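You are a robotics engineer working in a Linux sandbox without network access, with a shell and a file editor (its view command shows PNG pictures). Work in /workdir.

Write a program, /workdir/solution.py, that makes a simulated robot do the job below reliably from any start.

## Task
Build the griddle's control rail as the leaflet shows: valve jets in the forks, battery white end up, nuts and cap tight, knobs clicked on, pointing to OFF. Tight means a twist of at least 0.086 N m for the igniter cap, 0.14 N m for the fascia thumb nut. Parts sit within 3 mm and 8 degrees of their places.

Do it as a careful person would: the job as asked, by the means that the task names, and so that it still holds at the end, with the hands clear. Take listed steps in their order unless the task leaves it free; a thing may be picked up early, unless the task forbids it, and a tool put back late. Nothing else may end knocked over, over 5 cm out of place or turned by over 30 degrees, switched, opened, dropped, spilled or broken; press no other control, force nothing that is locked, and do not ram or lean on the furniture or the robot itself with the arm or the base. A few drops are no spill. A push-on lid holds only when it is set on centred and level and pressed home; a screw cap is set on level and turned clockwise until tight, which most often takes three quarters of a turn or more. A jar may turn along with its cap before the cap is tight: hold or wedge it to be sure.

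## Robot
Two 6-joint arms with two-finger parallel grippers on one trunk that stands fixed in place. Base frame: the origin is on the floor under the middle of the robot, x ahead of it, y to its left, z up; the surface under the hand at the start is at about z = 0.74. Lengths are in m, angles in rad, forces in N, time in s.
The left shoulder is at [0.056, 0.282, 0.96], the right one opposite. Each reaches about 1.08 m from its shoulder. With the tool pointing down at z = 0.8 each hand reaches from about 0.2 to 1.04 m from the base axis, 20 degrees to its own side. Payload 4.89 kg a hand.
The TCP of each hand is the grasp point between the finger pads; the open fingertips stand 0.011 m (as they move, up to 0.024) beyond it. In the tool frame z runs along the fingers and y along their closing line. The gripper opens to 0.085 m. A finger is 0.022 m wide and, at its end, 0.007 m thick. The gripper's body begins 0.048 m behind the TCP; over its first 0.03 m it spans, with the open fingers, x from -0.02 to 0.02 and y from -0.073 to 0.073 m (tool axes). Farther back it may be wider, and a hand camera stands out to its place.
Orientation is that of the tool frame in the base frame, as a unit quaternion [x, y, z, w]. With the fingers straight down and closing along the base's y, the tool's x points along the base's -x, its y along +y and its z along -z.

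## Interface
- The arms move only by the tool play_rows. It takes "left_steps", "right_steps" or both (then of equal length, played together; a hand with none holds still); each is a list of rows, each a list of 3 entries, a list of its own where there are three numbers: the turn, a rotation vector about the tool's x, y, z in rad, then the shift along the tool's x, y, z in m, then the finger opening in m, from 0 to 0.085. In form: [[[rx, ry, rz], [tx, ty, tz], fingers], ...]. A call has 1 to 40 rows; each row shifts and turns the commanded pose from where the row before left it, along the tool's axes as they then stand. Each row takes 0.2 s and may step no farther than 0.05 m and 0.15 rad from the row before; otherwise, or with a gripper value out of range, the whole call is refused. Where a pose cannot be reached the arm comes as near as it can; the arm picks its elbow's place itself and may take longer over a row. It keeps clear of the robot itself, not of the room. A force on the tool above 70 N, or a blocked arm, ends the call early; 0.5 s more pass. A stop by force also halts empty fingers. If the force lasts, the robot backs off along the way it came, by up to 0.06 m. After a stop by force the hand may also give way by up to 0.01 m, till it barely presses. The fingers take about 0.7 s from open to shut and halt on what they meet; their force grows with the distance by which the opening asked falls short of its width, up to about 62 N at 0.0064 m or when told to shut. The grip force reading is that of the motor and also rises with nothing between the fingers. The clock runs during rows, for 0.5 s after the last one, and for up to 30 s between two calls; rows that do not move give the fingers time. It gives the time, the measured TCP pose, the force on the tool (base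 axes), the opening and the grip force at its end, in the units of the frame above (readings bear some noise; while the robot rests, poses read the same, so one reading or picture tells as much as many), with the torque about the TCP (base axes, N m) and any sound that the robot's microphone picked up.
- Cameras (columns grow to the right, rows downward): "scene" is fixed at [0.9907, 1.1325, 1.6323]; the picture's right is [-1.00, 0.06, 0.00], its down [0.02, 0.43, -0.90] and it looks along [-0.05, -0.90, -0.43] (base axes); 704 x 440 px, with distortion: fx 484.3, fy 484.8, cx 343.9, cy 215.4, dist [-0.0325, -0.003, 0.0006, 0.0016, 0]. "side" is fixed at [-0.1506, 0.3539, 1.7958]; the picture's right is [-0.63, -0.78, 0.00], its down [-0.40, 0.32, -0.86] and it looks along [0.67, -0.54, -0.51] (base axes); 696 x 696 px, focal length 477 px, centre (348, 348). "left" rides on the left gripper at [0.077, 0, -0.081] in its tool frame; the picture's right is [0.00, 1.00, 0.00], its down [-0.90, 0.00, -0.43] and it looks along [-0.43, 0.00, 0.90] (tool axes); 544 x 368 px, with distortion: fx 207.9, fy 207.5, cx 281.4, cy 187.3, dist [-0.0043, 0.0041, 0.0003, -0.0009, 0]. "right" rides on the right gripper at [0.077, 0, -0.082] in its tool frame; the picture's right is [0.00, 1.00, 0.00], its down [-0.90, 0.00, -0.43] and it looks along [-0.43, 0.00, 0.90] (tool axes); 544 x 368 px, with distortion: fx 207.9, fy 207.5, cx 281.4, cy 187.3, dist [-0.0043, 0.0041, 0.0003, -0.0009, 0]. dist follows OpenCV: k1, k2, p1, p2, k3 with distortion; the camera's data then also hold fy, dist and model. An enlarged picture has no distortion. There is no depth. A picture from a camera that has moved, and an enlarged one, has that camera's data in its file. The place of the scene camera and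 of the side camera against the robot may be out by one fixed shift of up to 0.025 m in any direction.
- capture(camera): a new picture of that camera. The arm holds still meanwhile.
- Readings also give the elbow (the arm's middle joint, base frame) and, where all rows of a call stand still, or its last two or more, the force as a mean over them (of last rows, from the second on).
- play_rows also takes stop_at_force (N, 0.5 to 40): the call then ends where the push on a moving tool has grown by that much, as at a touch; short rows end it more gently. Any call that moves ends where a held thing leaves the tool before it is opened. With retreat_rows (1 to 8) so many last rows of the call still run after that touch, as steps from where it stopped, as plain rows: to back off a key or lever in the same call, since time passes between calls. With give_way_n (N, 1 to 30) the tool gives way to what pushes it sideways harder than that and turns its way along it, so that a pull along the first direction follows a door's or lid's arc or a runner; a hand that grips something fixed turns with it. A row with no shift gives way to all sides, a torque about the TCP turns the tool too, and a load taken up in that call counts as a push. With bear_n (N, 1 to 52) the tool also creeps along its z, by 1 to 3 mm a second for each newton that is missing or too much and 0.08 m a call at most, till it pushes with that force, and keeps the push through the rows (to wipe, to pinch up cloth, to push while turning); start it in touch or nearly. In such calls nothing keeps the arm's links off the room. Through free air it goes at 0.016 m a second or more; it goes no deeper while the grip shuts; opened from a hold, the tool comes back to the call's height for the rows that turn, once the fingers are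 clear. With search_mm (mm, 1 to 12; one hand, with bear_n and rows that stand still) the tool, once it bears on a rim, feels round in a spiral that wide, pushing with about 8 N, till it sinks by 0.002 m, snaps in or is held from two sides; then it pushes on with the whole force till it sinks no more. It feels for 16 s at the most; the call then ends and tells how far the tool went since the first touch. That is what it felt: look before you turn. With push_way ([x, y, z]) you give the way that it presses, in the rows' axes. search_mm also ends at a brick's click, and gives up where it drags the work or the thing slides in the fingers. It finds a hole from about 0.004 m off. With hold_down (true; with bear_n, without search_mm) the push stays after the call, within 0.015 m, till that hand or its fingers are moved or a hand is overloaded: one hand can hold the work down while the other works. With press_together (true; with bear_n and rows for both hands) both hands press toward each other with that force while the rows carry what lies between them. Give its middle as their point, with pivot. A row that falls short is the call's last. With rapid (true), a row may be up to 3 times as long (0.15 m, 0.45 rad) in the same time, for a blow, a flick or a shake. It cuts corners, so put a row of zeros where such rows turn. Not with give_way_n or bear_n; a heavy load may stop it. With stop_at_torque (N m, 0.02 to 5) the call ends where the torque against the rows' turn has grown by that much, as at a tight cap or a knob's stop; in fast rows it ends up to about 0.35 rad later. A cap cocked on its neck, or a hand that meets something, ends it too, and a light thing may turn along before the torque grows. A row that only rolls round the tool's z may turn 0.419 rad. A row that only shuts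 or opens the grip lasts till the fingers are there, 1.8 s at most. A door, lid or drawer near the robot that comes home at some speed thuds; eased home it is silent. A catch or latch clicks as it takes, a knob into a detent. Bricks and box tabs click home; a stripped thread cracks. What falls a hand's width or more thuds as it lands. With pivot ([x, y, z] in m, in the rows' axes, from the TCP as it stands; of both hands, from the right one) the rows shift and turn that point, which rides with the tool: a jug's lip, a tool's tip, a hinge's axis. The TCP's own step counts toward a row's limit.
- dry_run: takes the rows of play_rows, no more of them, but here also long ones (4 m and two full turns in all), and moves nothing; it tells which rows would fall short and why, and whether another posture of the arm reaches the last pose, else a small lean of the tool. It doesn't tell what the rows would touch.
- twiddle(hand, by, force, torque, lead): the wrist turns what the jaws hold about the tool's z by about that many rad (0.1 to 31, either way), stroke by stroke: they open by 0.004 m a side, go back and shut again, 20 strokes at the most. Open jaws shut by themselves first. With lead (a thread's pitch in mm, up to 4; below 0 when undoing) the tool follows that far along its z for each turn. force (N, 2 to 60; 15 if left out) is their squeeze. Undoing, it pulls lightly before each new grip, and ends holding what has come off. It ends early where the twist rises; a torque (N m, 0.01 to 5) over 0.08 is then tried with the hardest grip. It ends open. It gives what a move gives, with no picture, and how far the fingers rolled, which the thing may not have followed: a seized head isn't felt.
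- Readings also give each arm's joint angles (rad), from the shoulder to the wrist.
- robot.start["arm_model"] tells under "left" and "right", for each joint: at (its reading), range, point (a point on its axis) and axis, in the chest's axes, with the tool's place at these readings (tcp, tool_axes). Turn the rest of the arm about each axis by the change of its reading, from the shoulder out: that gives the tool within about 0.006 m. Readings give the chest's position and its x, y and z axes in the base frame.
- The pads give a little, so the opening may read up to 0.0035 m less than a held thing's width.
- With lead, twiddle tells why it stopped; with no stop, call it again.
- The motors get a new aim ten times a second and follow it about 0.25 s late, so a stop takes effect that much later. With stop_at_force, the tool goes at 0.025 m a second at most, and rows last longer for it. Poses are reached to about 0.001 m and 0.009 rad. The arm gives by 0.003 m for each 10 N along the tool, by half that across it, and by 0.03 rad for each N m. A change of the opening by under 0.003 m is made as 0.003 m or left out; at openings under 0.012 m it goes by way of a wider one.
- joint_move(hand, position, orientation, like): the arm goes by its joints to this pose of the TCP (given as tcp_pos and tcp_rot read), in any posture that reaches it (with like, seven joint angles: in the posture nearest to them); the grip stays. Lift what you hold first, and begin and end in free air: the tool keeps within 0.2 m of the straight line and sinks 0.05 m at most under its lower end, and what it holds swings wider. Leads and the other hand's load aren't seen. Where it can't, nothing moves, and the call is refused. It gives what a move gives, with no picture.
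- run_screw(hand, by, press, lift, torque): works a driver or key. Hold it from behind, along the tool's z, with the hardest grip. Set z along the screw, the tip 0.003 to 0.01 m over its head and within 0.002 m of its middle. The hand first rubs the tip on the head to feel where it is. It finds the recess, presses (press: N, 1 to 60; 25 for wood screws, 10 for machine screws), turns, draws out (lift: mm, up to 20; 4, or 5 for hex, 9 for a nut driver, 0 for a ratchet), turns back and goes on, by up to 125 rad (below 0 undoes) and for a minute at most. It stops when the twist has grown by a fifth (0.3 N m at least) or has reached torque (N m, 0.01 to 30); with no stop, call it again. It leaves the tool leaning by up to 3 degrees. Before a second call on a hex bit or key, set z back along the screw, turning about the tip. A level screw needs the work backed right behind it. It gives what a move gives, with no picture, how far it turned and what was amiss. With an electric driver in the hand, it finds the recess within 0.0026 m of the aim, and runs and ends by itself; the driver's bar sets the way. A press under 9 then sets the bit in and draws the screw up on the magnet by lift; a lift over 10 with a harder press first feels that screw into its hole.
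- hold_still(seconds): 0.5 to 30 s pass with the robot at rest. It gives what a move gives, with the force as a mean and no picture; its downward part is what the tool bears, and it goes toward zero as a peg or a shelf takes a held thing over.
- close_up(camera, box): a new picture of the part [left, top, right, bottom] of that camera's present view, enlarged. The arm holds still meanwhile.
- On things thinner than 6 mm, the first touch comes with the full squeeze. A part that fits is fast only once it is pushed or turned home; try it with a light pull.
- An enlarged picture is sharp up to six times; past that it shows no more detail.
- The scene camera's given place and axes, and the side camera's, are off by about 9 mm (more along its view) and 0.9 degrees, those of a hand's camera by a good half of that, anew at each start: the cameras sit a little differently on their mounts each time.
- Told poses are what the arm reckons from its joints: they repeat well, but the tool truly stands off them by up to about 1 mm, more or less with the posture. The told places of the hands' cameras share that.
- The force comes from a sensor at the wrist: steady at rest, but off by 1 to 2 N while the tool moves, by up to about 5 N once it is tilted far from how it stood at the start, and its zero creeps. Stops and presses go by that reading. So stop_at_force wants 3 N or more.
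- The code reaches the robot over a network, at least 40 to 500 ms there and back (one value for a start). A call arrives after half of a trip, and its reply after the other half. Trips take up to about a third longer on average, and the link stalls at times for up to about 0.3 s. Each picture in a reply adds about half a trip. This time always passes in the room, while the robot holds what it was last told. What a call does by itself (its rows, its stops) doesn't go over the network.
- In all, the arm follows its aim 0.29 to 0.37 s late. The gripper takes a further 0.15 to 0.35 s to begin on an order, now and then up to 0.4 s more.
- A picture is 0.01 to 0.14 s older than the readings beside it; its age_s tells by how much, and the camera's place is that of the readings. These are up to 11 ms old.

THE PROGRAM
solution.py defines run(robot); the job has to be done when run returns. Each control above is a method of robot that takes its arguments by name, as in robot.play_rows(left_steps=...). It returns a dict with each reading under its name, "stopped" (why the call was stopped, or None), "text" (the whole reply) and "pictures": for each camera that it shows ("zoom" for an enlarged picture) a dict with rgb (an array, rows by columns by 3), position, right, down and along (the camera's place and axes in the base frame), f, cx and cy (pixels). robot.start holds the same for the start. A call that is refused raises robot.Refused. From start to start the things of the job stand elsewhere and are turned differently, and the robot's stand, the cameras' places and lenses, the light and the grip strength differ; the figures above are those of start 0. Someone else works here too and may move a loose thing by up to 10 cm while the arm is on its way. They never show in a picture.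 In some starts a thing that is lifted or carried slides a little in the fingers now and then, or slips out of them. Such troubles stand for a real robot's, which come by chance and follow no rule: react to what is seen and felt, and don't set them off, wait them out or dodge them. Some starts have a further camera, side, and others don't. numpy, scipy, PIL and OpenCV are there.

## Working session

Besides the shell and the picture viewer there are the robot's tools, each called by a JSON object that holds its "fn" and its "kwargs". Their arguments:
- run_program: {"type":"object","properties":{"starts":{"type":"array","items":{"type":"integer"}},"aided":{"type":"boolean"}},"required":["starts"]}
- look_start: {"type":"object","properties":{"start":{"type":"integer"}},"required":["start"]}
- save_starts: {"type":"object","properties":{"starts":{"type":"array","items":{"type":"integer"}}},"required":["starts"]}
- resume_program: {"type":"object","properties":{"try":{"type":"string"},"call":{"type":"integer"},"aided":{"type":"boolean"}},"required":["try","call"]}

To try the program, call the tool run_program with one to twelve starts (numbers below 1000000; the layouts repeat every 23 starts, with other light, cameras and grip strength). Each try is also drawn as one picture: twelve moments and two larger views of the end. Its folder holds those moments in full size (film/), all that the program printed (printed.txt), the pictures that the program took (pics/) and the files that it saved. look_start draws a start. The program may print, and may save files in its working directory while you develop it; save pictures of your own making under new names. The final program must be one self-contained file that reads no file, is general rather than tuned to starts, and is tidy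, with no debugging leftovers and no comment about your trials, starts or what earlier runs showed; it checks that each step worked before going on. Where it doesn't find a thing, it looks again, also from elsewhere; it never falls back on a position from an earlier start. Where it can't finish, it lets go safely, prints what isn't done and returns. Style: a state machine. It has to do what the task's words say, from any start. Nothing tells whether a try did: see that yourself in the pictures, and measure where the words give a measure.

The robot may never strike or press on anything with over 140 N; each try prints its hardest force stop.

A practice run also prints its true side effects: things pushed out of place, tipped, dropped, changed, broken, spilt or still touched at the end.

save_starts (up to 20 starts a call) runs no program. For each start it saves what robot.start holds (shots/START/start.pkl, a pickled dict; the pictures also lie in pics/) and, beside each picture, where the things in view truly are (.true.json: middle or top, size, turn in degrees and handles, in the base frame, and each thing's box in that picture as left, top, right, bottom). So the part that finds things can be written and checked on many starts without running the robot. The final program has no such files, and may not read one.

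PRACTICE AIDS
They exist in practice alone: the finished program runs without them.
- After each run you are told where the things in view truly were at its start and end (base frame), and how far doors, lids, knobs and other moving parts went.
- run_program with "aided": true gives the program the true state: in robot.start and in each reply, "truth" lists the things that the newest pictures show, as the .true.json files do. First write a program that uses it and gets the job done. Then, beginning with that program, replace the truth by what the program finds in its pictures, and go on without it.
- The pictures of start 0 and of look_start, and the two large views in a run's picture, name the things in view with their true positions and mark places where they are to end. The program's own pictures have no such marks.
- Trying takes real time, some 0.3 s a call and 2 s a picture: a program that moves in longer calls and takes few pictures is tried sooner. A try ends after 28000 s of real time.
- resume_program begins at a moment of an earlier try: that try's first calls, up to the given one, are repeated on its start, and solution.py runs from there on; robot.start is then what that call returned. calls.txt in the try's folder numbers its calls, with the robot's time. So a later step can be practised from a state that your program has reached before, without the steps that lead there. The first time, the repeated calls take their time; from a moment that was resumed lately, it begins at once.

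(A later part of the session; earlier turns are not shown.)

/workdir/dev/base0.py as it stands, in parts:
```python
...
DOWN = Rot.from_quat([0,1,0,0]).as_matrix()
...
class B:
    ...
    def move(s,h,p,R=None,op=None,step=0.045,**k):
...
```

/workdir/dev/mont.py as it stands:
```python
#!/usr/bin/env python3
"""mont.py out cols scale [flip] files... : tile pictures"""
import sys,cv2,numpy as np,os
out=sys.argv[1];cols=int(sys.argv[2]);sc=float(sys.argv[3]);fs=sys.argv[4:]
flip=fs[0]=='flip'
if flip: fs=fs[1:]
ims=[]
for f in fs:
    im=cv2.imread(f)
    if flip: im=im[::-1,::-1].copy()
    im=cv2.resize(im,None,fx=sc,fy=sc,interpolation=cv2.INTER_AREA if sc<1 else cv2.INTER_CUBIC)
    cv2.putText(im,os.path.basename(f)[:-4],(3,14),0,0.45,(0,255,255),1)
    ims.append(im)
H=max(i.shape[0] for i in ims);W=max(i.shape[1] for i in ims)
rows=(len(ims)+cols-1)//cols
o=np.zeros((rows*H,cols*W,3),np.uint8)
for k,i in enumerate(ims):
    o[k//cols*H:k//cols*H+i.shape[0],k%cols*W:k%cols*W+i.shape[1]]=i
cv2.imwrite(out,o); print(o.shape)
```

{"fn": "run_program", "kwargs": {"starts": [0]}}

```text
start 0: the program ran to its end; ended at 93 s after 78 calls; force stops 0; side effects: none; picture: runs/005_start0/film.png
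truly, at the start (base frame, m): gas valve middle [0.934, 0.297, 0.783], turned -42.0 degrees; gas valve middle [0.751, 0.214, 0.783], turned 58.0 degrees; gas valve middle [0.658, 0.285, 0.783], turned 84.0 degrees; gas valve middle [0.839, 0.268, 0.783], turned 95.0 degrees; igniter barrel middle [0.699, 0.148, 0.778], turned -30.0 degrees; igniter battery middle [0.636, 0.017, 0.765], turned -115.0 degrees; control fascia middle [0.925, -0.065, 0.757], turned -90.0 degrees; burner knob middle [0.744, -0.505, 0.753], turned 88.0 degrees; burner knob middle [0.67, -0.471, 0.765], turned 120.0 degrees; burner knob middle [0.894, -0.357, 0.765], turned -160.0 degrees; burner knob middle [0.772, -0.454, 0.765], turned -91.0 degrees; igniter cap middle [0.608, -0.164, 0.754], turned -98.0 degrees; fascia thumb nut middle [0.631, -0.22, 0.747], turned 64.0 degrees; fascia thumb nut middle [0.67, -0.247, 0.759], turned -84.0 degrees; gas rail middle [0.795, -0.052, 0.798], turned -90.0 degrees
truly, at the end (base frame, m): gas valve middle [0.934, 0.297, 0.783], turned -42.0 degrees; gas valve middle [0.751, 0.214, 0.783], turned 58.0 degrees; gas valve middle [0.658, 0.285, 0.783], turned 84.0 degrees; gas valve middle [0.839, 0.268, 0.783], turned 95.0 degrees; igniter barrel middle [0.699, 0.148, 0.778], turned -30.0 degrees; igniter battery middle [0.636, 0.017, 0.765], turned -115.0 degrees; control fascia middle [0.925, -0.065, 0.757], turned -90.0 degrees; burner knob middle [0.744, -0.505, 0.753], turned 88.0 degrees; burner knob middle [0.67, -0.471, 0.765], turned 120.0 degrees; burner knob middle [0.894, -0.357, 0.765], turned -160.0 degrees; burner knob middle [0.772, -0.454, 0.765], turned -91.0 degrees; igniter cap middle [0.608, -0.164, 0.754], turned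 -98.0 degrees; fascia thumb nut middle [0.631, -0.22, 0.747], turned 64.0 degrees; fascia thumb nut middle [0.67, -0.247, 0.759], turned -84.0 degrees; griddle leaflet middle [1.112, -0.073, 0.873], turned -91.0 degrees; gas rail middle [0.795, -0.052, 0.798], turned -90.0 degrees
0.8255] err [0.5 0.5 0.1] 0.17 None 61.0 []
knob_2 [231, 123, 330, 190] 5.49 times; it has an f, cx and cy of its own (371, 544, 3) 1141.3
move right [ 0.6105 -0.4705  0.98  ] err [ 0.  -0.8 -0.9] 0.16 None 62.7 []
move right [ 0.872  -0.25    0.8985] err [-0.5  0.1  1.5] 0.2 None 65.8 []
rail0_0 [192, 28, 370, 149] 3.05 times; it has an f, cx and cy of its own (371, 544, 3) 634.3
move right [ 0.872  -0.18    0.8985] err [-0.9  0.4  0.3] 0.38 None 67.3 []
rail1_0 [190, 29, 369, 150] 3.03 times; it has an f, cx and cy of its own (371, 544, 3) 630.6
move right [ 0.872  -0.065   0.8985] err [ 0.5 -0.5 -1.1] 0.28 None 69.6 []
rail2_0 [191, 26, 373, 149] 2.98 times; it has an f, cx and cy of its own (371, 544, 3) 620.0
move right [0.872  0.05   0.8985] err [ -1.5 -58.7  -1.3] 0.49 None 71.1 []
rail3_0 [271, 28, 453, 151] 2.98 times; it has an f, cx and cy of its own (371, 544, 3) 619.4
move right [0.872  0.13   0.8985] err [  -2.6 -134.9   -1.7] 0.58 None 72.1 []
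rail4_0 [375, 29, 544, 152] 3.00 times; it has an f, cx and cy of its own (371, 544, 3) 624.2
move right [ 0.7381 -0.23    0.9053] err [-0.2  1.  -0.9] 0.26 None 75.4 []
rail0_1 [202, 106, 358, 211] 3.48 times; it has an f, cx and cy of its own (371, 544, 3) 724.2
move right [ 0.7381 -0.065   0.9053] err [0.1 0.7 0.3] 0.35 None 77.0 []
rail1_1 [202, 103, 357, 209] 3.49 times; it has an f, cx and cy of its own (371, 544, 3) 725.0
move right [0.7381 0.12   0.9053] err [ 0.5 -1.6  1.2] 0.4 None 79.7 []
rail2_1 [204, 102, 360, 207] 3.48 times; it has an f, cx and cy of its own (371, 544, 3) 724.2
move right [0.7386 0.1184 0.98  ] err [-0.4  0.7  0.1] 0.16 None 81.0 []
move right [ 0.7949 -0.3247  0.8921] err [-0.7 -0.5  2. ] 0.39 None 84.4 []
rail_end [187, 93, 372, 218] 2.94 times; it has an f, cx and cy of its own (371, 544, 3) 610.3
move right [ 0.7942 -0.3252  0.98  ] err [ 0.3 -0.2 -0.2] 0.11 None 85.6 []
move right [ 0.925  -0.3171  0.819 ] err [ 0.3  1.3 -0.5] 0.52 None 87.5 []
fascia_end [222, 128, 339, 207] 4.65 times; it has an f, cx and cy of its own (371, 544, 3) 965.8
move right [ 0.9253 -0.3158  0.98  ] err [-0.8 -1.   0.3] 0.27 None 89.1 []
move right [ 1.002  -0.22    0.8355] err [-14.1 -16.8  25.6] 17.18 None 92.0 []
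fascia_top [224, 41, 391, 154] 3.25 times; it has an f, cx and cy of its own (371, 544, 3) 675.7
move right [ 1.002  -0.065   0.8355] err [ -15.5 -160.6   23.8] 16.68 None 93.0 []
fascia_mid [381, 89, 523, 185] 3.83 times; it has an f, cx and cy of its own (371, 544, 3) 795.8
```

```bash
cd /workdir/runs/005_start0; ../../dev/mont.py /tmp/m.png 4 0.9 valve_?.png barrel_?.png; ../../dev/mont.py /tmp/m2.png 4 0.9 {bat,cap,nut,knob}_0.png {bat,cap,nut,knob}_1.png {bat,cap,nut,knob}_2.png;  ../../dev/mont.py /tmp/m3.png 4 0.9 rail*.png fascia*.png; grep -a move printed.txt | awk 'length>0' | head -30
```

```text
(668, 1960, 3)
(1002, 1960, 3)
(1002, 1960, 3)
move left [0.735  0.285  0.8715] err [-0.7 -0.2  0.6] 0.16 None 1.9 []
move left [0.6365 0.285  0.8983] err [ 0.4 -0.4 -0.5] 0.34 None 4.2 []
move left [0.6369 0.2846 0.98  ] err [-0.7  0.2  0. ] 0.05 None 5.4 []
move left [0.658  0.3065 0.8983] err [ 0.4 -0.4  0.1] 0.16 None 8.5 []
move left [0.6584 0.3061 0.98  ] err [0.  0.3 0.6] 0.28 None 9.8 []
move left [0.776  0.148  0.8665] err [-0.5 -1.3 -0.5] 0.47 None 13.0 []
move left [0.6775 0.148  0.8933] err [0.4 1.2 0.6] 0.29 None 15.2 []
move left [0.6779 0.1492 0.98  ] err [0.2 0.1 0.8] 0.3 None 16.5 []
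move left [0.699  0.1695 0.8933] err [-0.1  0.3 -0.7] 0.32 None 19.6 []
move left [0.6989 0.1698 0.98  ] err [ 0.6 -0.3  0.4] 0.34 None 20.8 []
move left [0.5723 0.2936 0.853 ] err [-0.7  0.2 -0.1] 0.53 None 23.7 []
move left [0.5716 0.2938 0.98  ] err [-0.1 -0.7  0.3] 0.25 None 25.2 []
move left [0.6133 0.1566 0.848 ] err [ 0.3 -0.7 -0.4] 0.19 None 26.9 []
move left [0.6136 0.1559 0.98  ] err [-0.2  0.6  0.1] 0.19 None 28.4 []
move left [0.65 0.45 1.1 ] err [-1.8 -0.6  1.4] 0.38 None 30.8 []
move right [0.713  0.017  0.8335] err [-0.6 -1.  -0.3] 0.11 None 34.4 []
move right [0.6145 0.017  0.8803] err [ 0.5 -0.2 -0.4] 0.13 None 37.5 []
move right [0.576  0.017  0.8255] err [-0.   0.5  0.6] 0.25 None 38.7 []
move right [0.576  0.0175 0.98  ] err [-0.5  0.2 -0.1] 0.1 None 40.3 []
move right [ 0.685  -0.164   0.8225] err [-0.1 -0.3  1. ] 0.32 None 42.6 []
move right [ 0.5865 -0.164   0.8693] err [ 0.5 -0.5 -0.1] 0.17 None 44.9 []
move right [ 0.548  -0.164   0.8145] err [ 0.1 -0.2  0.1] 0.32 None 46.1 []
move right [ 0.5481 -0.1642  0.98  ] err [-0.9  0.3  0.4] 0.16 None 47.7 []
move right [ 0.747  -0.247   0.8275] err [0.1 0.  0.3] 0.16 None 50.0 []
move right [ 0.6485 -0.247   0.8743] err [-0.1 -0.3  0.3] 0.03 None 52.2 []
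move right [ 0.61   -0.247   0.8195] err [ 0.6  0.1 -0.2] 0.2 None 53.5 []
move right [ 0.6106 -0.2469  0.98  ] err [ 0.3 -0.1  0. ] 0.11 None 55.1 []
move right [ 0.747  -0.471   0.8335] err [ 0.  -0.2 -0.2] 0.26 None 57.6 []
move right [ 0.6485 -0.471   0.8803] err [-0.5  1.4 -0. ] 0.23 None 59.8 []
move right [ 0.61   -0.471   0.8255] err [0.5 0.5 0.1] 0.17 None 61.0 []
```

View /tmp/m.png

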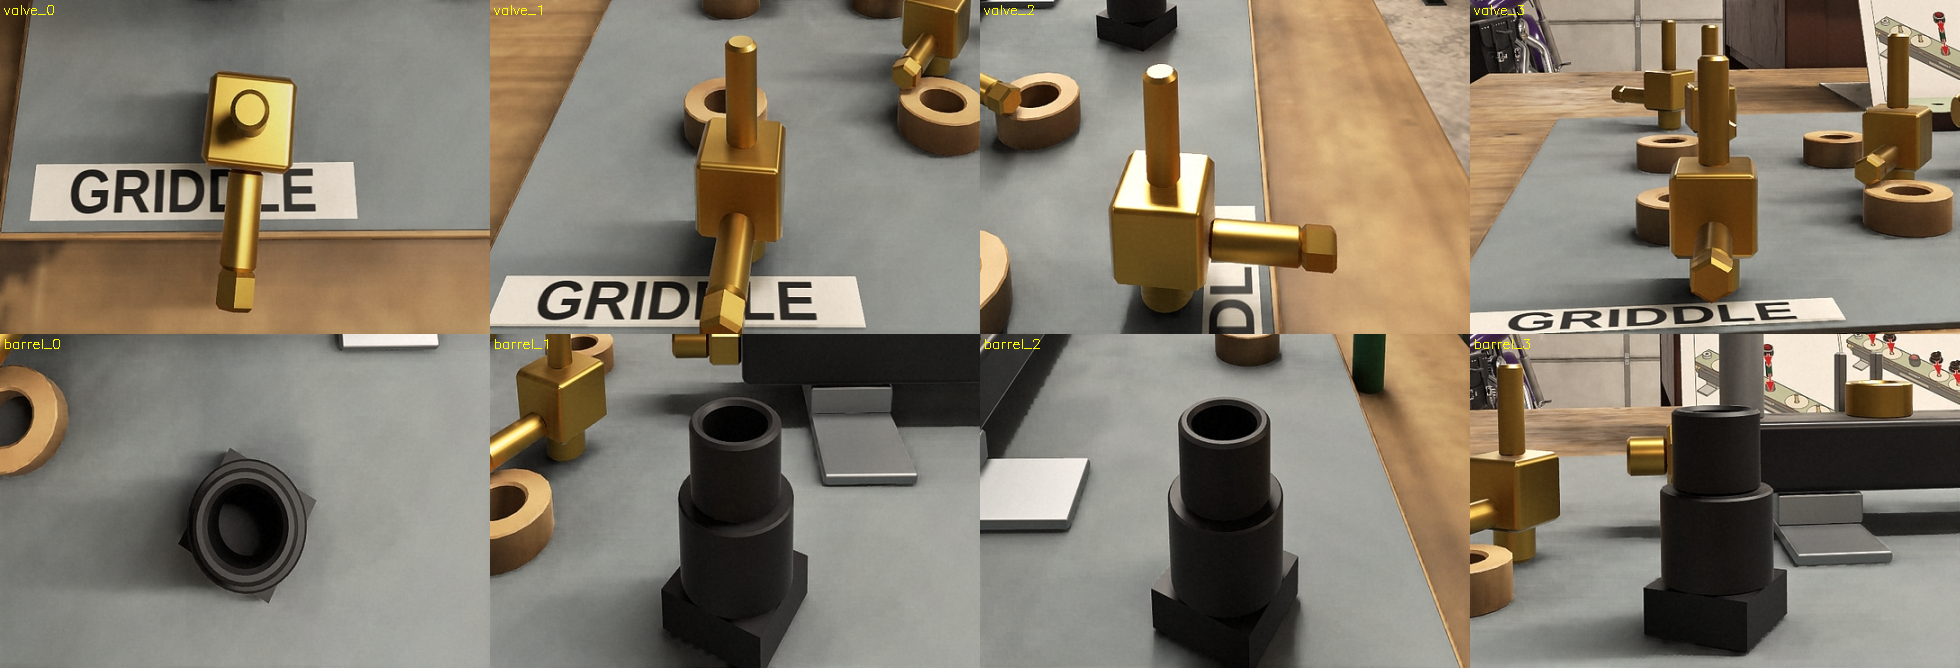

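View /tmp/m2.png

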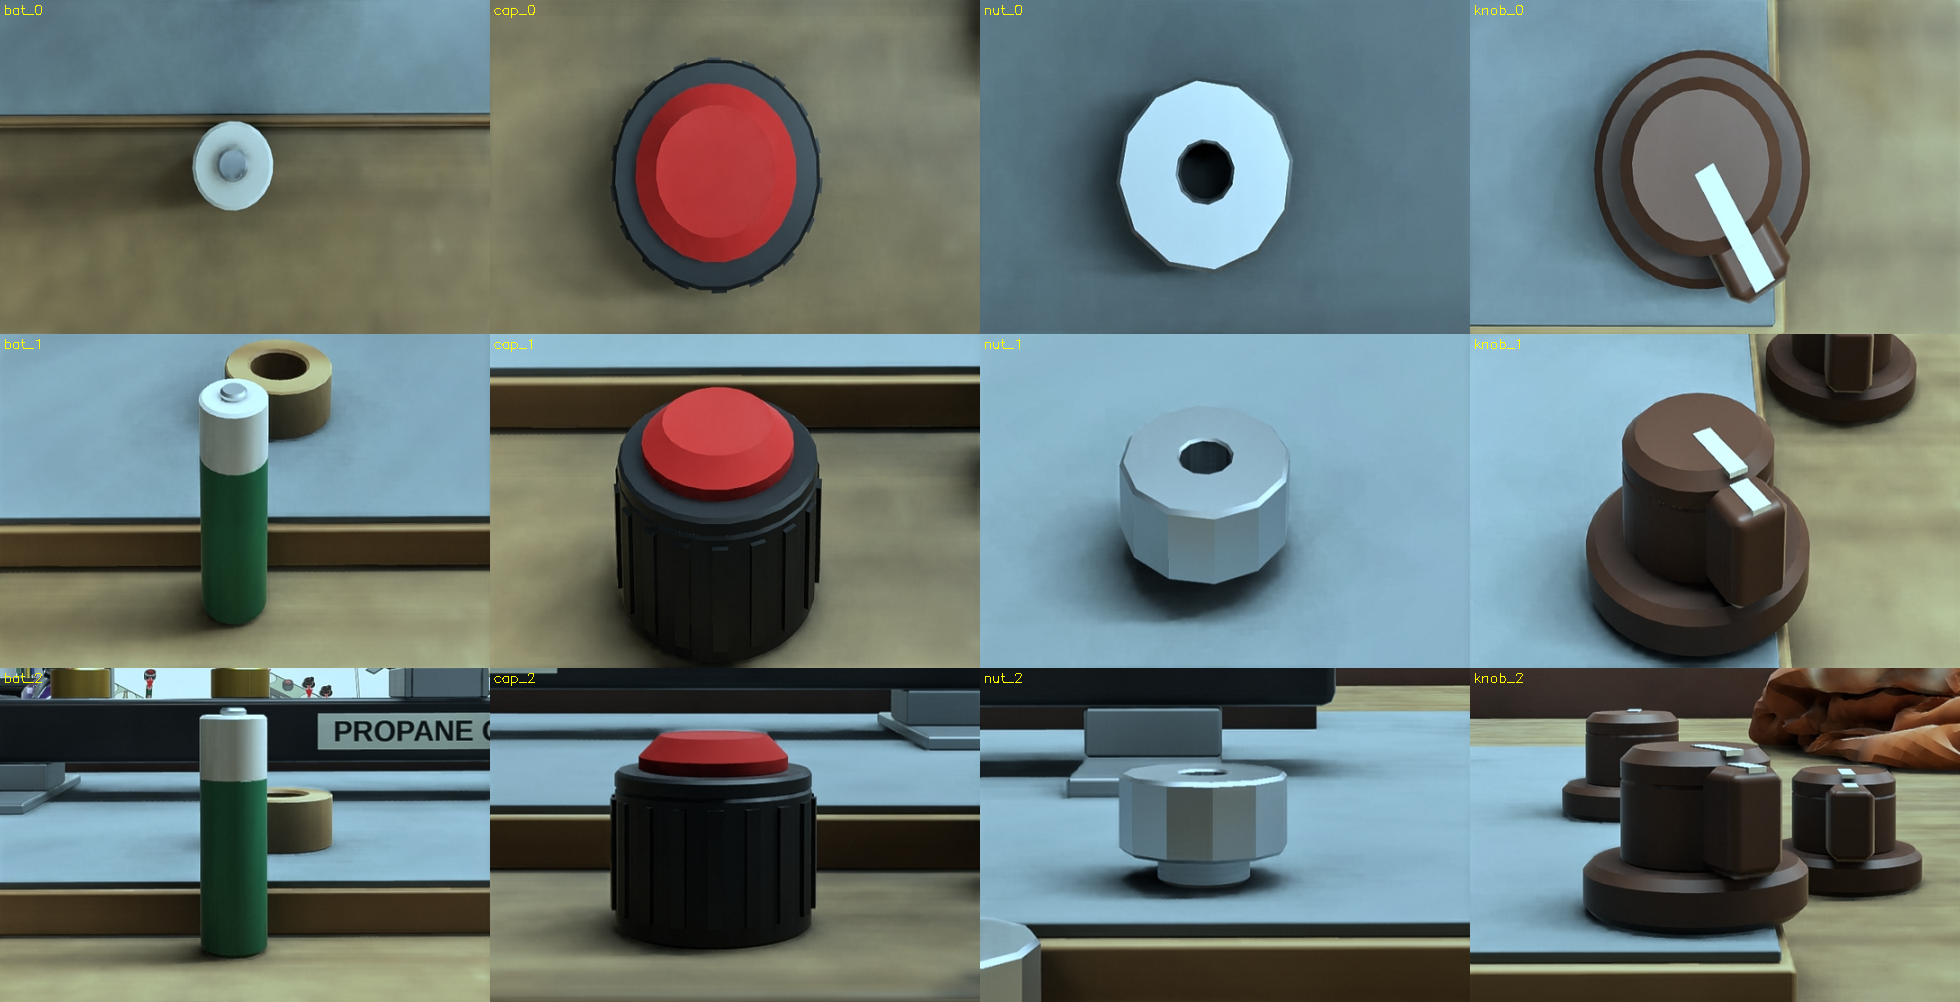

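View /tmp/m3.png

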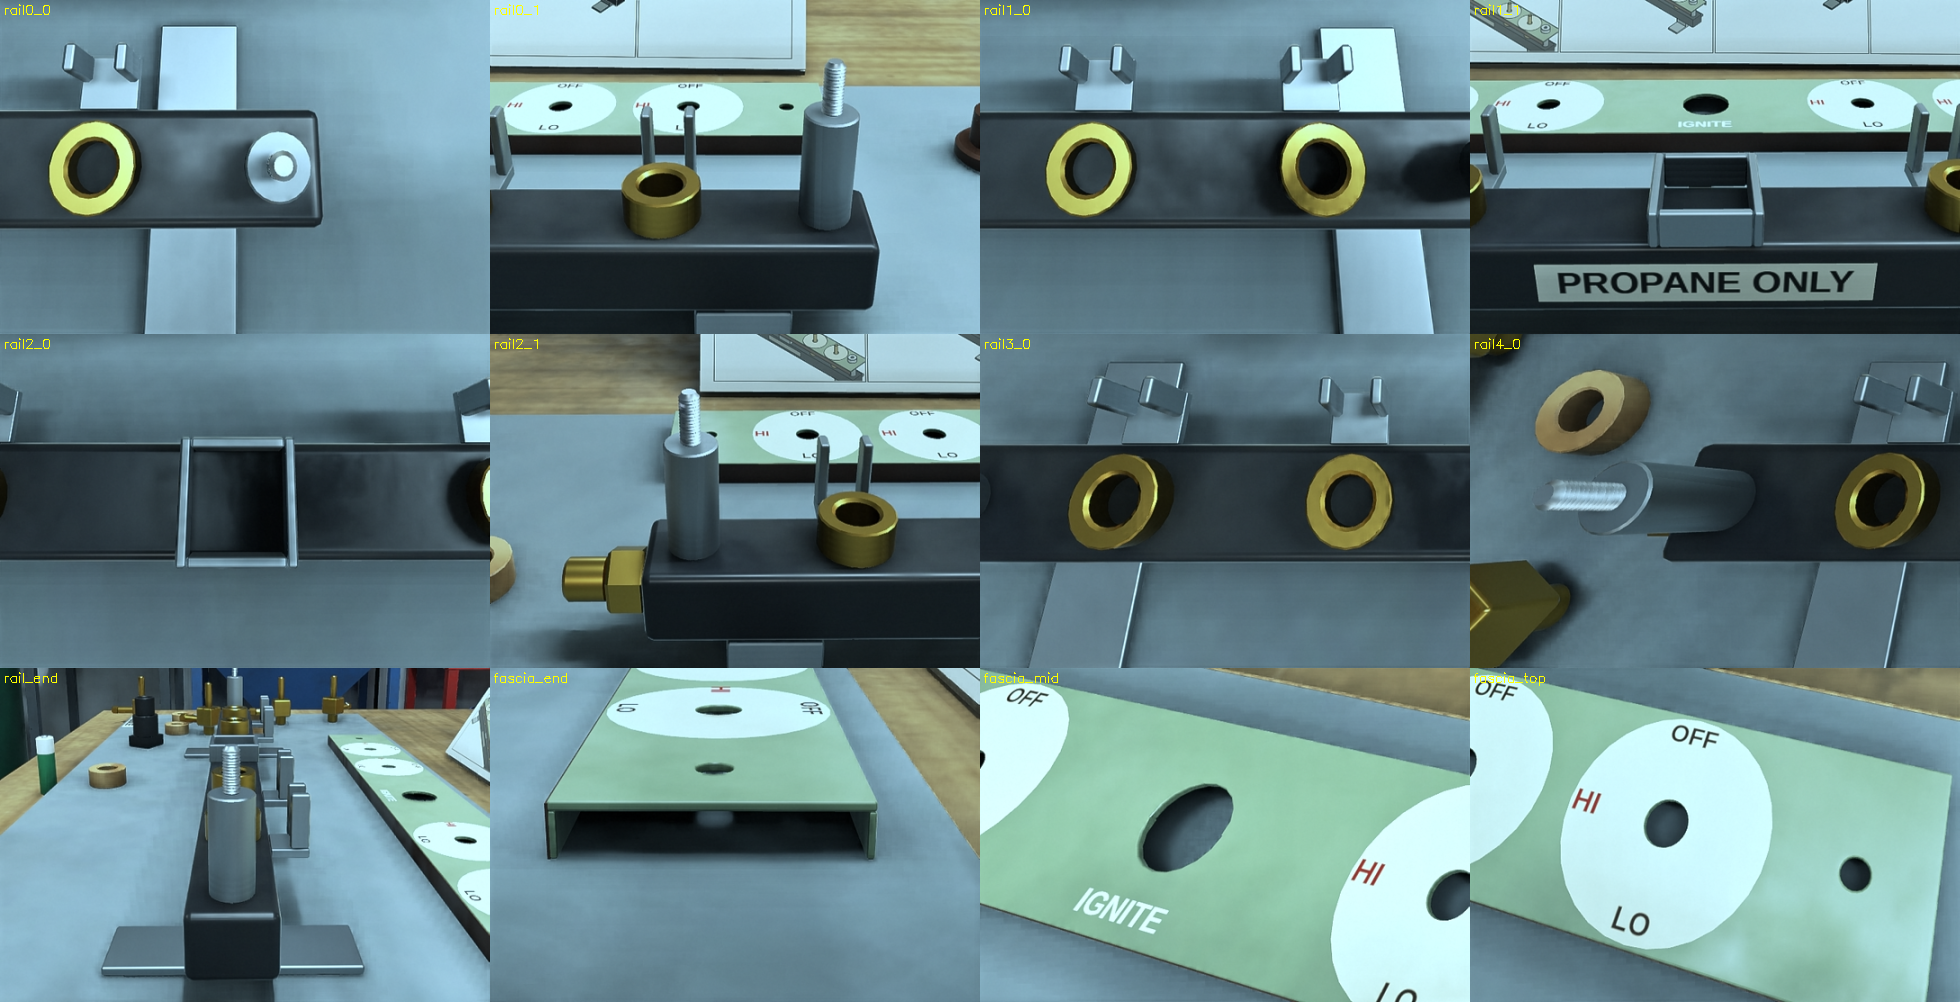

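```bash
cd /workdir
cat dev/base0.py > solution.py; cat >> solution.py <<'EOF'
def run(robot):
    b=B(robot); t0=time.time()
    h='right'
    b.move('left',[0.55,0.5,1.1],DOWN)
    P=[0.72,-0.38,0.85]
    for i in range(5): b.move(h,P,DOWN)
    for i in range(3):
        b.last=robot.play_rows(right_steps=[[[0,0,0],[0,0,0],0.085]]); print(b.last['right_tcp_pos'],b.last['right_tcp_rot'])
    for i in range(6):
        b.last=robot.play_rows(right_steps=[[[0,0,0],[0.0002,0,0],0.085]]); print(b.last['right_tcp_pos'],b.last['right_tcp_rot'])
    for i in range(4):
        b.last=robot.play_rows(right_steps=[[[0,0,0],[0,0.001,0],0.085]]); print(b.last['right_tcp_pos'],b.last['right_tcp_rot'])
    for i in range(4):
        b.last=robot.play_rows(right_steps=[[[0,0,0.002],[0,0,0],0.085]]); print(b.last['right_tcp_pos'],b.last['right_tcp_rot'],b.last['right_joint angles'])
    print(time.time()-t0)
    for op in (0.085,0.065,0.04,0.02,0.0):
        b.move(h,[0.72,-0.33,0.79],DOWN,op)
        b.last=robot.play_rows(right_steps=[[[0,0,0],[0,0,0],op]]*3)
        r=b.move(h,[0.72,-0.33,0.755],DOWN,op,step=0.001,stop_at_force=3)
        print(op,r['right_tcp_pos'],r['right_ft_force'],r['right_opening'])
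    print(r['text'])
    print(r.keys())
    b.move(h,[0.72,-0.33,0.85],DOWN,0.085)
    print(robot.dry_run(right_steps=[[[0,0,0],[-0.4,0,0],0.085]]))
    r=robot.capture(camera='right'); print(r.keys(), r.get('truth'))
    print(time.time()-t0)
EOF
```

```text
(no output)
```

{"fn": "run_program", "kwargs": {"starts": [0], "aided": true}}

```text
start 0: the program ran to its end; ended at 62 s after 41 calls; force stops 0; side effects: none; picture: runs/006_start0/film.png
truly, at the start (base frame, m): gas valve middle [0.934, 0.297, 0.783], turned -42.0 degrees; gas valve middle [0.751, 0.214, 0.783], turned 58.0 degrees; gas valve middle [0.658, 0.285, 0.783], turned 84.0 degrees; gas valve middle [0.839, 0.268, 0.783], turned 95.0 degrees; igniter barrel middle [0.699, 0.148, 0.778], turned -30.0 degrees; igniter battery middle [0.636, 0.017, 0.765], turned -115.0 degrees; control fascia middle [0.925, -0.065, 0.757], turned -90.0 degrees; burner knob middle [0.744, -0.505, 0.753], turned 88.0 degrees; burner knob middle [0.67, -0.471, 0.765], turned 120.0 degrees; burner knob middle [0.894, -0.357, 0.765], turned -160.0 degrees; burner knob middle [0.772, -0.454, 0.765], turned -91.0 degrees; igniter cap middle [0.608, -0.164, 0.754], turned -98.0 degrees; fascia thumb nut middle [0.631, -0.22, 0.747], turned 64.0 degrees; fascia thumb nut middle [0.67, -0.247, 0.759], turned -84.0 degrees; gas rail middle [0.795, -0.052, 0.798], turned -90.0 degrees
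truly, at the end (base frame, m): gas valve middle [0.934, 0.297, 0.783], turned -42.0 degrees; gas valve middle [0.751, 0.214, 0.783], turned 58.0 degrees; gas valve middle [0.658, 0.285, 0.783], turned 84.0 degrees; gas valve middle [0.839, 0.268, 0.783], turned 95.0 degrees; igniter barrel middle [0.699, 0.148, 0.778], turned -30.0 degrees; igniter battery middle [0.636, 0.017, 0.765], turned -115.0 degrees; control fascia middle [0.925, -0.065, 0.757], turned -90.0 degrees; burner knob middle [0.744, -0.505, 0.753], turned 88.0 degrees; burner knob middle [0.67, -0.471, 0.765], turned 120.0 degrees; burner knob middle [0.894, -0.357, 0.765], turned -160.0 degrees; burner knob middle [0.772, -0.454, 0.765], turned -91.0 degrees; igniter cap middle [0.608, -0.164, 0.754], turned -98.0 degrees; fascia thumb nut middle [0.631, -0.22, 0.747], turned 64.0 degrees; fascia thumb nut middle [0.67, -0.247, 0.759], turned -84.0 degrees; gas rail middle [0.795, -0.052, 0.798], turned -90.0 degrees; griddle board middle [0.81, -0.065, 0.753], turned -90.0 degrees
65, 0.753], 'size': [0.84, 0.33, 0.026], 'yaw': -90.0, 'tilt': 0, 'foot_top_z': [0.74, 0.766]}], 'pictures': {}}
dict_keys(['stopped', 'text', 'taken', 'truth', 'pictures']) [{'name': 'gas valve', 'centre': [0.934, 0.297, 0.783], 'size': [0.022, 0.052, 0.062], 'yaw': -42.0, 'tilt': 0, 'foot_top_z': [0.752, 0.813]}, {'name': 'gas valve', 'centre': [0.751, 0.214, 0.783], 'size': [0.022, 0.052, 0.062], 'yaw': 58.0, 'tilt': 0, 'foot_top_z': [0.752, 0.813]}, {'name': 'gas valve', 'centre': [0.658, 0.285, 0.783], 'size': [0.022, 0.052, 0.062], 'yaw': 84.0, 'tilt': 0, 'foot_top_z': [0.752, 0.813]}, {'name': 'gas valve', 'centre': [0.839, 0.268, 0.783], 'size': [0.022, 0.052, 0.062], 'yaw': 95.0, 'tilt': 0, 'foot_top_z': [0.752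, 0.813]}, {'name': 'igniter barrel', 'centre': [0.699, 0.148, 0.778], 'size': [0.027, 0.027, 0.053], 'yaw': -30.0, 'tilt': 0, 'foot_top_z': [0.752, 0.805]}, {'name': 'igniter battery', 'centre': [0.636, 0.017, 0.765], 'size': [0.014, 0.014, 0.05], 'yaw': -115.0, 'tilt': 0, 'foot_top_z': [0.74, 0.791]}, {'name': 'control fascia', 'centre': [0.925, -0.065, 0.757], 'size': [0.43, 0.058, 0.011], 'yaw': -90.0, 'tilt': 0, 'foot_top_z': [0.752, 0.763]}, {'name': 'burner knob', 'centre': [0.744, -0.505, 0.753], 'size': [0.036, 0.037, 0.026], 'yaw': 88.0, 'tilt': 0, 'foot_top_z': [0.74, 0.766]}, {'name': 'burner knob', 'centre': [0.67, -0.471, 0.765], 'size': [0.036, 0.037, 0.026], 'yaw': 120.0, 'tilt': 0, 'foot_top_z': [0.752, 0.778]}, {'name': 'burner knob', 'centre': [0.894, -0.357, 0.765], 'size': [0.036, 0.037, 0.026], 'yaw': -160.0, 'tilt': 0, 'foot_top_z': [0.752, 0.778]}, {'name': 'burner knob', 'centre': [0.772, -0.454, 0.765], 'size': [0.036, 0.037, 0.026], 'yaw': -91.0, 'tilt': 0, 'foot_top_z': [0.752, 0.778]}, {'name': 'igniter cap', 'centre': [0.608, -0.164, 0.754], 'size': [0.029, 0.029, 0.028], 'yaw': -98.0, 'tilt': 0, 'foot_top_z': [0.74, 0.768]}, {'name': 'fascia thumb nut', 'centre': [0.631, -0.22, 0.747], 'size': [0.022, 0.022, 0.014], 'yaw': 64.0, 'tilt': 0, 'foot_top_z': [0.74, 0.754]}, {'name': 'fascia thumb nut', 'centre': [0.67, -0.247, 0.759], 'size': [0.022, 0.022, 0.014], 'yaw': -84.0, 'tilt': 0, 'foot_top_z': [0.752, 0.766]}, {'name': 'gas rail', 'centre': [0.795, -0.052, 0.798], 'size': [0.446, 0.1, 0.092], 'yaw': -90.0, 'tilt': 0, 'foot_top_z': [0.752, 0.844]}, {'name': 'griddle board', 'centre': [0.81, -0.065, 0.753], 'size': [0.84, 0.33, 0.026], 'yaw': -90.0, 'tilt': 0, 'foot_top_z': [0.74, 0.766]}]
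45.61521530151367
```

```bash
cd /workdir; head -c 3500 runs/006_start0/printed.txt
```

```text
move left [0.55 0.5  1.1 ] err [-0.8  1.   0.5] 0.34 None 1.9 []
move right [ 0.72 -0.38  0.85] err [ 0.5 -0.7 -0.6] 0.2 None 3.8 []
move right [ 0.72 -0.38  0.85] err [-0.3  0.7  0.4] 0.11 None 4.7 []
move right [ 0.72 -0.38  0.85] err [-0.1 -0.3  0.5] 0.46 None 5.6 []
move right [ 0.72 -0.38  0.85] err [-0.2 -0.3 -0.6] 0.11 None 6.5 []
move right [ 0.72 -0.38  0.85] err [0.9 0.6 0.4] 0.11 None 7.3 []
[0.7208, -0.3793, 0.8503] [0.001, 1.0, 0.0, 0.0]
[0.7208, -0.3793, 0.8503] [0.001, 1.0, 0.0, 0.0]
[0.7208, -0.3793, 0.8503] [0.001, 1.0, 0.0, 0.0]
[0.7208, -0.3793, 0.8503] [0.001, 1.0, 0.0, 0.0]
[0.72, -0.3796, 0.8505] [0.001, 1.0, 0.0, 0.0]
[0.72, -0.3796, 0.8505] [0.001, 1.0, 0.0, 0.0]
[0.72, -0.3795, 0.8505] [0.001, 1.0, 0.0, 0.0]
[0.72, -0.3796, 0.8505] [0.001, 1.0, 0.0, 0.0]
[0.72, -0.3796, 0.8505] [0.001, 1.0, 0.0, 0.0]
[0.7187, -0.3792, 0.8506] [0.001, 1.0, 0.0, 0.0]
[0.7187, -0.3776, 0.8503] [0.001, 1.0, 0.0, 0.0]
[0.7191, -0.3766, 0.8504] [0.001, 1.0, 0.0, 0.0]
[0.7189, -0.3757, 0.8503] [0.001, 1.0, 0.0, 0.0]
[0.7189, -0.3757, 0.8503] [0.001, 1.0, 0.0, 0.0] [-0.136, 0.564, 0.0, 1.623, 2.187, 1.571, -0.134]
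[0.7189, -0.3757, 0.8503] [0.001, 1.0, 0.0, 0.0] [-0.136, 0.564, 0.0, 1.623, 2.187, 1.571, -0.134]
[0.7189, -0.3757, 0.8503] [0.001, 1.0, 0.0, 0.0] [-0.136, 0.564, 0.0, 1.623, 2.187, 1.571, -0.134]
[0.7189, -0.3757, 0.8503] [0.005, 1.0, 0.0, 0.0] [-0.136, 0.564, 0.0, 1.623, 2.187, 1.571, -0.126]
14.035728693008423
move right [ 0.72 -0.33  0.79] err [0.5 0.  0.4] 0.16 None 23.8 []
move right [ 0.72  -0.33   0.755] err [0.6 0.  7.8] 0.34 stopped in row 29 (right hand): the force on the tool changed by as much as was asked; the commanded pose now lies on the row's line, as far along as the tool got 31.5 []
0.085 [0.7206, -0.33, 0.7628] [-0.2, -0.2, 1.1] 0.0851
move right [ 0.72 -0.33  0.79] err [-0.3  0.  -0.1] 0.23 None 33.1 []
move right [ 0.72  -0.33   0.755] err [-0.3  0.1 14.6] 0.23 stopped in row 23 (right hand): the force on the tool changed by as much as was asked; the commanded pose now lies on the row's line, as far along as the tool got 39.6 []
0.065 [0.7197, -0.3299, 0.7696] [0.3, 0.0, 0.7] 0.0651
move right [ 0.72 -0.33  0.79] err [-0.5  0.1 -0.4] 0.34 None 41.1 []
move right [ 0.72  -0.33   0.755] err [-0.2  0.1 19.4] 0.23 stopped in row 18 (right hand): the force on the tool changed by as much as was asked; the commanded pose now lies on the row's line, as far along as the tool got 46.6 []
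0.04 [0.7198, -0.3299, 0.7744] [-0.1, -0.5, 1.4] 0.0405
move right [ 0.72 -0.33  0.79] err [0.4 0.  0.3] 0.23 None 48.1 []
move right [ 0.72  -0.33   0.755] err [ 0.4  0.2 21. ] 0.23 stopped in row 16 (right hand): the force on the tool changed by as much as was asked; the commanded pose now lies on the row's line, as far along as the tool got 53.2 []
0.02 [0.7204, -0.3298, 0.776] [0.1, 0.4, 1.3] 0.0205
move right [ 0.72 -0.33  0.79] err [-0.4 -0.8  0. ] 0.47 None 54.7 []
move right [ 0.72  -0.33   0.755] err [-0.5 -0.6 20.8] 0.36 stopped in row 17 (right hand): the force on the tool changed by as much as was asked; the commanded pose now lies on the row's line, as far along as the tool got 59.9 []
0.0 [0.7195, -0.3306, 0.7758] [0.2, 0.0, 0.5] 0.0
time: 59.9
left_tcp_pos: [0.5498, 0.5005, 1.1003]
left_tcp_rot: [0.0, 1.0, 0.0, 0.0]
left_ft_force: [0.9, -0.6, -0.7]
left_moment: [0.1, 0.14, 0.02]
left_opening: 0.0851
left_finger_force: 0.1
left_joint angles: [-0.436, -0.028, 0.0, 1.707, 1.679, 1.571, -0.436]
left_elbow: [0.0521, 0.4
```

```bash
cd /workdir
mkdir -p dev/src; cat > dev/src/00_head.py <<'EOF'
"""Builds the griddle's control rail in the order of its leaflet.

Lengths are in metres, except in the shape tables, which are in millimetres.
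A pose is a 4 x 4 matrix in the robot's base frame.
"""
import itertools
from dataclasses import dataclass, field

import cv2
import numpy as np
from scipy import ndimage
from scipy.spatial.transform import Rotation

HANDS = ("left", "right")
MM = 0.001
X, Y, Z = np.eye(3)


class Setback(Exception):
    """A step did not work; the state machine looks again and retries it."""


# --------------------------------------------------------------------------
# Rigid geometry
# --------------------------------------------------------------------------

def unit(vector):
    return vector / max(np.linalg.norm(vector), 1e-12)


def turn(axis, angle=1.0):
    return cv2.Rodrigues(np.asarray(axis, float) * angle)[0]


def pose(rotation=None, position=(0, 0, 0)):
    result = np.eye(4)
    if rotation is not None:
        result[:3, :3] = rotation
    result[:3, 3] = position
    return result


def inverse(frame):
    return pose(frame[:3, :3].T, -frame[:3, :3].T @ frame[:3, 3])


def carry(frame, points):
    return np.asarray(points) @ frame[:3, :3].T + frame[:3, 3]


def shifted(frame, offset):
    return pose(frame[:3, :3], frame[:3, 3] + offset)


def turn_between(start, end):
    """The rotation vector, in the axes of start, that leads to end."""
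    return Rotation.from_matrix(start[:3, :3].T @ end[:3, :3]).as_rotvec()


def angle_between(a, b):
    return float(np.arccos(np.clip(unit(a) @ unit(b), -1, 1)))


def angle_about(axis, a, b):
    a, b = a - axis * (a @ axis), b - axis * (b @ axis)
    return float(np.arctan2(axis @ np.cross(a, b), a @ b))


def swing(a, b):
    """The least rotation that takes the direction a to b."""
    axis = np.cross(a, b)
    if np.linalg.norm(axis) < 1e-9:
        axis = np.cross(a, X if abs(a[0]) < 0.9 else Y)
    return turn(unit(axis), angle_between(a, b))


def wrap(angle, period=2 * np.pi):
    return (angle + period / 2) % period - period / 2


def blend(start, end, share):
    return pose(start[:3, :3] @ turn(turn_between(start, end), share),
                start[:3, 3] + share * (end[:3, 3] - start[:3, 3]))


def gap(a, b):
    return float(np.linalg.norm(a[:3, 3] - b[:3, 3]))


TOOL_DOWN = turn(Y, np.pi)

EOF
cat > dev/src/10_kin.py <<'EOF'

# --------------------------------------------------------------------------
# Kinematics
# --------------------------------------------------------------------------

class Kinematics:
    """Closed-form joint angles of one arm, in the posture family it starts in."""

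    JOINTS = [0, 1, 3, 4, 5, 6]
    MARGINS = np.array([0.1, 0.1, 0.17, 0.1, 0.1, 0.06])

    def __init__(self, start, hand):
        model = start["arm_model"][hand]
        chest = pose(np.array(start["chest axes"]).T, start["chest position"])
        self.points = carry(chest, model["point"])[self.JOINTS]
        self.axes = np.array([unit(chest[:3, :3] @ model["axis"][j]) for j in self.JOINTS])
        self.zero = np.array(model["at"])[self.JOINTS]
        self.range = np.array(model["range"])[self.JOINTS]
        self.tool = chest[:3, :3] @ np.array(model["tool_axes"]).T
        self.base, self.normal, self.wrist_axis = self.points[0], self.axes[1], self.axes[4]
        self.ahead = unit(np.cross(self.normal, Z))
        tcp = carry(chest, model["tcp"])
        self.length = (tcp - self.points[4]) @ self.tool[:, 2]
        wrist = tcp - self.length * self.tool[:, 2]
        self.aside = (wrist - self.base) @ self.normal
        self.overhang = (wrist - self.points[3]) @ self.wrist_axis
        self.handedness = np.sign(np.cross(self.normal, self.tool[:, 2]) @ self.wrist_axis)
        self.upper = self._flat(self.points[2] - self.points[1])
        self.fore = self._flat(self.points[3] - self.points[2])

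    def _flat(self, vector):
        return complex(vector @ self.ahead, vector[2])

    def _wrist(self, position, direction):
        """All joints but the last, and the tool's axes with the last one at its reference."""
        reach = position - self.length * direction - self.base
        radius = np.hypot(reach[0], reach[1])
        if radius < 2 * abs(self.aside):
            return None
        pan = wrap(np.arctan2(reach[1], reach[0]) - np.arcsin(self.aside / radius)
                   - np.arctan2(self.ahead[1], self.ahead[0]))
        back = turn(Z, -pan)
        reach, direction = back @ reach, back @ direction
        axis = self.handedness * np.cross(self.normal, direction)
        if np.linalg.norm(axis) < 0.25:
            return None
        axis = unit(axis)
        span = self._flat(self.base + reach - self.overhang * axis - self.points[1])
        upper, fore = abs(self.upper), abs(self.fore)
        cosine = (abs(span) ** 2 - upper ** 2 - fore ** 2) / (2 * upper * fore)
        if abs(cosine) >= 1:
            return None
        bend = np.arccos(cosine)
        lift = np.angle(self.upper / span * (upper + fore * np.exp(-1j * bend)))
        elbow = bend - np.angle(self.upper / self.fore)
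        pitch = angle_about(self.normal, self.wrist_axis, axis)
        pitched = turn(self.normal, pitch) @ self.tool
        yaw = angle_about(axis, pitched[:, 2], direction)
        changes = [pan * self.axes[0, 2], lift, elbow,
                   (pitch - lift - elbow) * (self.axes[3] @ self.normal), yaw, 0.0]
        return self.zero + changes, back.T @ turn(axis, yaw) @ pitched

    def joints(self, tool):
        """The joint angles for a tool pose, or None where it is out of reach."""
        found = self._wrist(tool[:3, 3], tool[:3, 2])
        if found is None:
            return None
        angles, axes = found
        sense = np.sign(self.axes[5] @ self.tool[:, 2])
        angles[5] = wrap(angles[5] + sense * angle_about(tool[:3, 2], axes[:, 0], tool[:3, 0]))
        inside = (angles > self.range[:, 0] + self.MARGINS) & (angles < self.range[:, 1] - self.MARGINS)
        return angles if inside.all() else None

    def reaches(self, *tools):
        return all(self.joints(tool) is not None for tool in tools)

    def roll(self, tool):
        """The last joint's angle for a pose, which may lie a little out of reach."""
        _, axes = self.drawn_in(tool[:3, 3], tool[:3, 2])
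        sense = np.sign(self.axes[5] @ self.tool[:, 2])
        return wrap(self.zero[5] + sense * angle_about(tool[:3, 2], axes[:, 0], tool[:3, 0]))

    def drawn_in(self, position, direction):
        """The nearest place toward the shoulder that the arm reaches, with the tool's reference axes."""
        inward = unit((self.base - position) * [1, 1, 0])
        for distance in np.arange(0, 0.4, 0.003):
            found = self._wrist(position + distance * inward, direction)
            if found is not None and found[0][2] > self.range[2, 0] + self.MARGINS[2]:
                return position + distance * inward, found[1]
        raise Setback("a pose on the way is out of reach")

    def rolled(self, position, direction, roll):
        """The reachable pose at or near a place, with the last joint at the given angle."""
        position, axes = self.drawn_in(position, direction)
        sense = np.sign(self.axes[5] @ self.tool[:, 2])
        return pose(turn(direction, sense * (roll - self.zero[5])) @ axes, position)

EOF
cat > /tmp/t.py <<'EOF'
exec(open('/workdir/dev/src/00_head.py').read()+open('/workdir/dev/src/10_kin.py').read())
import pickle,time
s=pickle.load(open('/workdir/shots/0/start.pkl','rb'))
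for h in HANDS:
    k=Kinematics(s,h)
    print(k.length,k.aside,k.overhang,abs(k.upper),abs(k.fore))
    for st in (1,5,12):
        d=pickle.load(open(f'/workdir/shots/{st}/start.pkl','rb'))
        T=pose(Rotation.from_quat(d[h+'_tcp_rot']).as_matrix(),d[h+'_tcp_pos'])
        print(np.round(k.joints(T),3),d[h+'_joint angles'])
    # FK check
    rng=np.random.default_rng(0); worst=0
    for i in range(200):
        T=pose(turn(rng.normal(size=3)*[.4,.4,0])@turn(Z,rng.uniform(-3,3))@TOOL_DOWN,[rng.uniform(.5,.9),rng.uniform(-.3,.3),.85])
        q=k.joints(T)
        if q is None: continue
        M=np.eye(4)
        for j in range(6):
            R=turn(k.axes[j],q[j]-k.zero[j]); M=M@pose(R,k.points[j]-R@k.points[j])
        F=M@pose(k.tool,np.array(s['arm_model'][h]['tcp'])+s['chest position'])
        worst=max(worst,gap(F,T)+np.linalg.norm(turn_between(F,T)))
    print('worst',worst)
t=time.time()
for i in range(1000): k.joints(T)
print(time.time()-t)
for z in (.77,.8,.85,.9,.95):
    print(z,max(x for x in np.arange(.8,1.1,.001) if k.reaches(pose(TOOL_DOWN,[x,-.42,z])))-.06)
EOF
python3 /tmp/t.py; grep -a -o "{'stopped[^']*'[^}]\{0,600\}" runs/006_start0/printed.txt | head -c 900; grep -a dict_keys runs/006_start0/printed.txt | cut -c1-500
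```

```text
0.2420405800016232 -0.13397511489785915 0.1000432972357767 0.4250435298636298 0.3919831752397471
[ 0.075 -0.082  1.82   1.738  1.571  0.075] [0.075, -0.082, 0.0, 1.82, 1.738, 1.571, 0.075]
[0.05  0.084 1.668 1.752 1.571 0.05 ] [0.049, 0.084, 0.0, 1.669, 1.752, 1.571, 0.049]
[-0.009  0.276  1.562  1.838  1.571 -0.011] [-0.01, 0.276, 0.0, 1.562, 1.84, 1.571, -0.01]
worst 0.0002154621435718569
0.242039119997565 0.13397711368001441 -0.09996970908186781 0.4249713510260045 0.3920060912927627
[0.111 0.221 1.468 1.691 1.571 0.113] [0.112, 0.222, 0.0, 1.466, 1.689, 1.571, 0.112]
[0.075 0.206 1.556 1.76  1.571 0.075] [0.075, 0.206, 0.0, 1.557, 1.761, 1.571, 0.075]
[0.303 0.143 1.552 1.696 1.569 0.304] [0.304, 0.143, 0.0, 1.55, 1.695, 1.569, 0.305]
worst 0.0001647285295122285
0.11495852470397949
0.77 0.9200000000000002
0.8 0.9180000000000001
0.85 0.9110000000000003
0.9 0.9020000000000001
0.95 0.8890000000000002
{'stopped': None, 'text': 'right hand would fall short: row 1 (row 1: joint 3 at its end (1 is at the shoulder); short by 0.147 m and 0.0 rad; no clear posture reaches the last pose from here)', 'right hand would fall short': 'row 1 (row 1: joint 3 at its end (1 is at the shoulder); short by 0.147 m and 0.0 rad; no clear posture reaches the last pose from here)', 'truth': [{'name': 'gas valve', 'centre': [0.934, 0.297, 0.783], 'size': [0.022, 0.052, 0.062], 'yaw': -42.0, 'tilt': 0, 'foot_top_z': [0.752, 0.813]
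dict_keys(['stopped', 'text', 'time', 'left_tcp_pos', 'left_tcp_rot', 'left_ft_force', 'left_moment', 'left_opening', 'left_finger_force', 'left_joint angles', 'left_elbow', 'right_tcp_pos', 'right_tcp_rot', 'right_ft_force', 'right_moment', 'right_opening', 'right_finger_force', 'right_joint angles', 'right_elbow', "right joints allow a turn about the tool's z of", 'chest position', 'chest axes', 'stopped in row 17 (right hand)', 'truth', 'pictures'])
dict_keys(['stopped', 'text', 'taken', 'truth', 'pictures']) [{'name': 'gas valve', 'centre': [0.934, 0.297, 0.783], 'size': [0.022, 0.052, 0.062], 'yaw': -42.0, 'tilt': 0, 'foot_top_z': [0.752, 0.813]}, {'name': 'gas valve', 'centre': [0.751, 0.214, 0.783], 'size': [0.022, 0.052, 0.062], 'yaw': 58.0, 'tilt': 0, 'foot_top_z': [0.752, 0.813]}, {'name': 'gas valve', 'centre': [0.658, 0.285, 0.783], 'size': [0.022, 0.052, 0.062], 'yaw': 84.0, 'tilt': 0, 'foot_top_z': [0.752, 0.813]}, {'name': 'gas 
```

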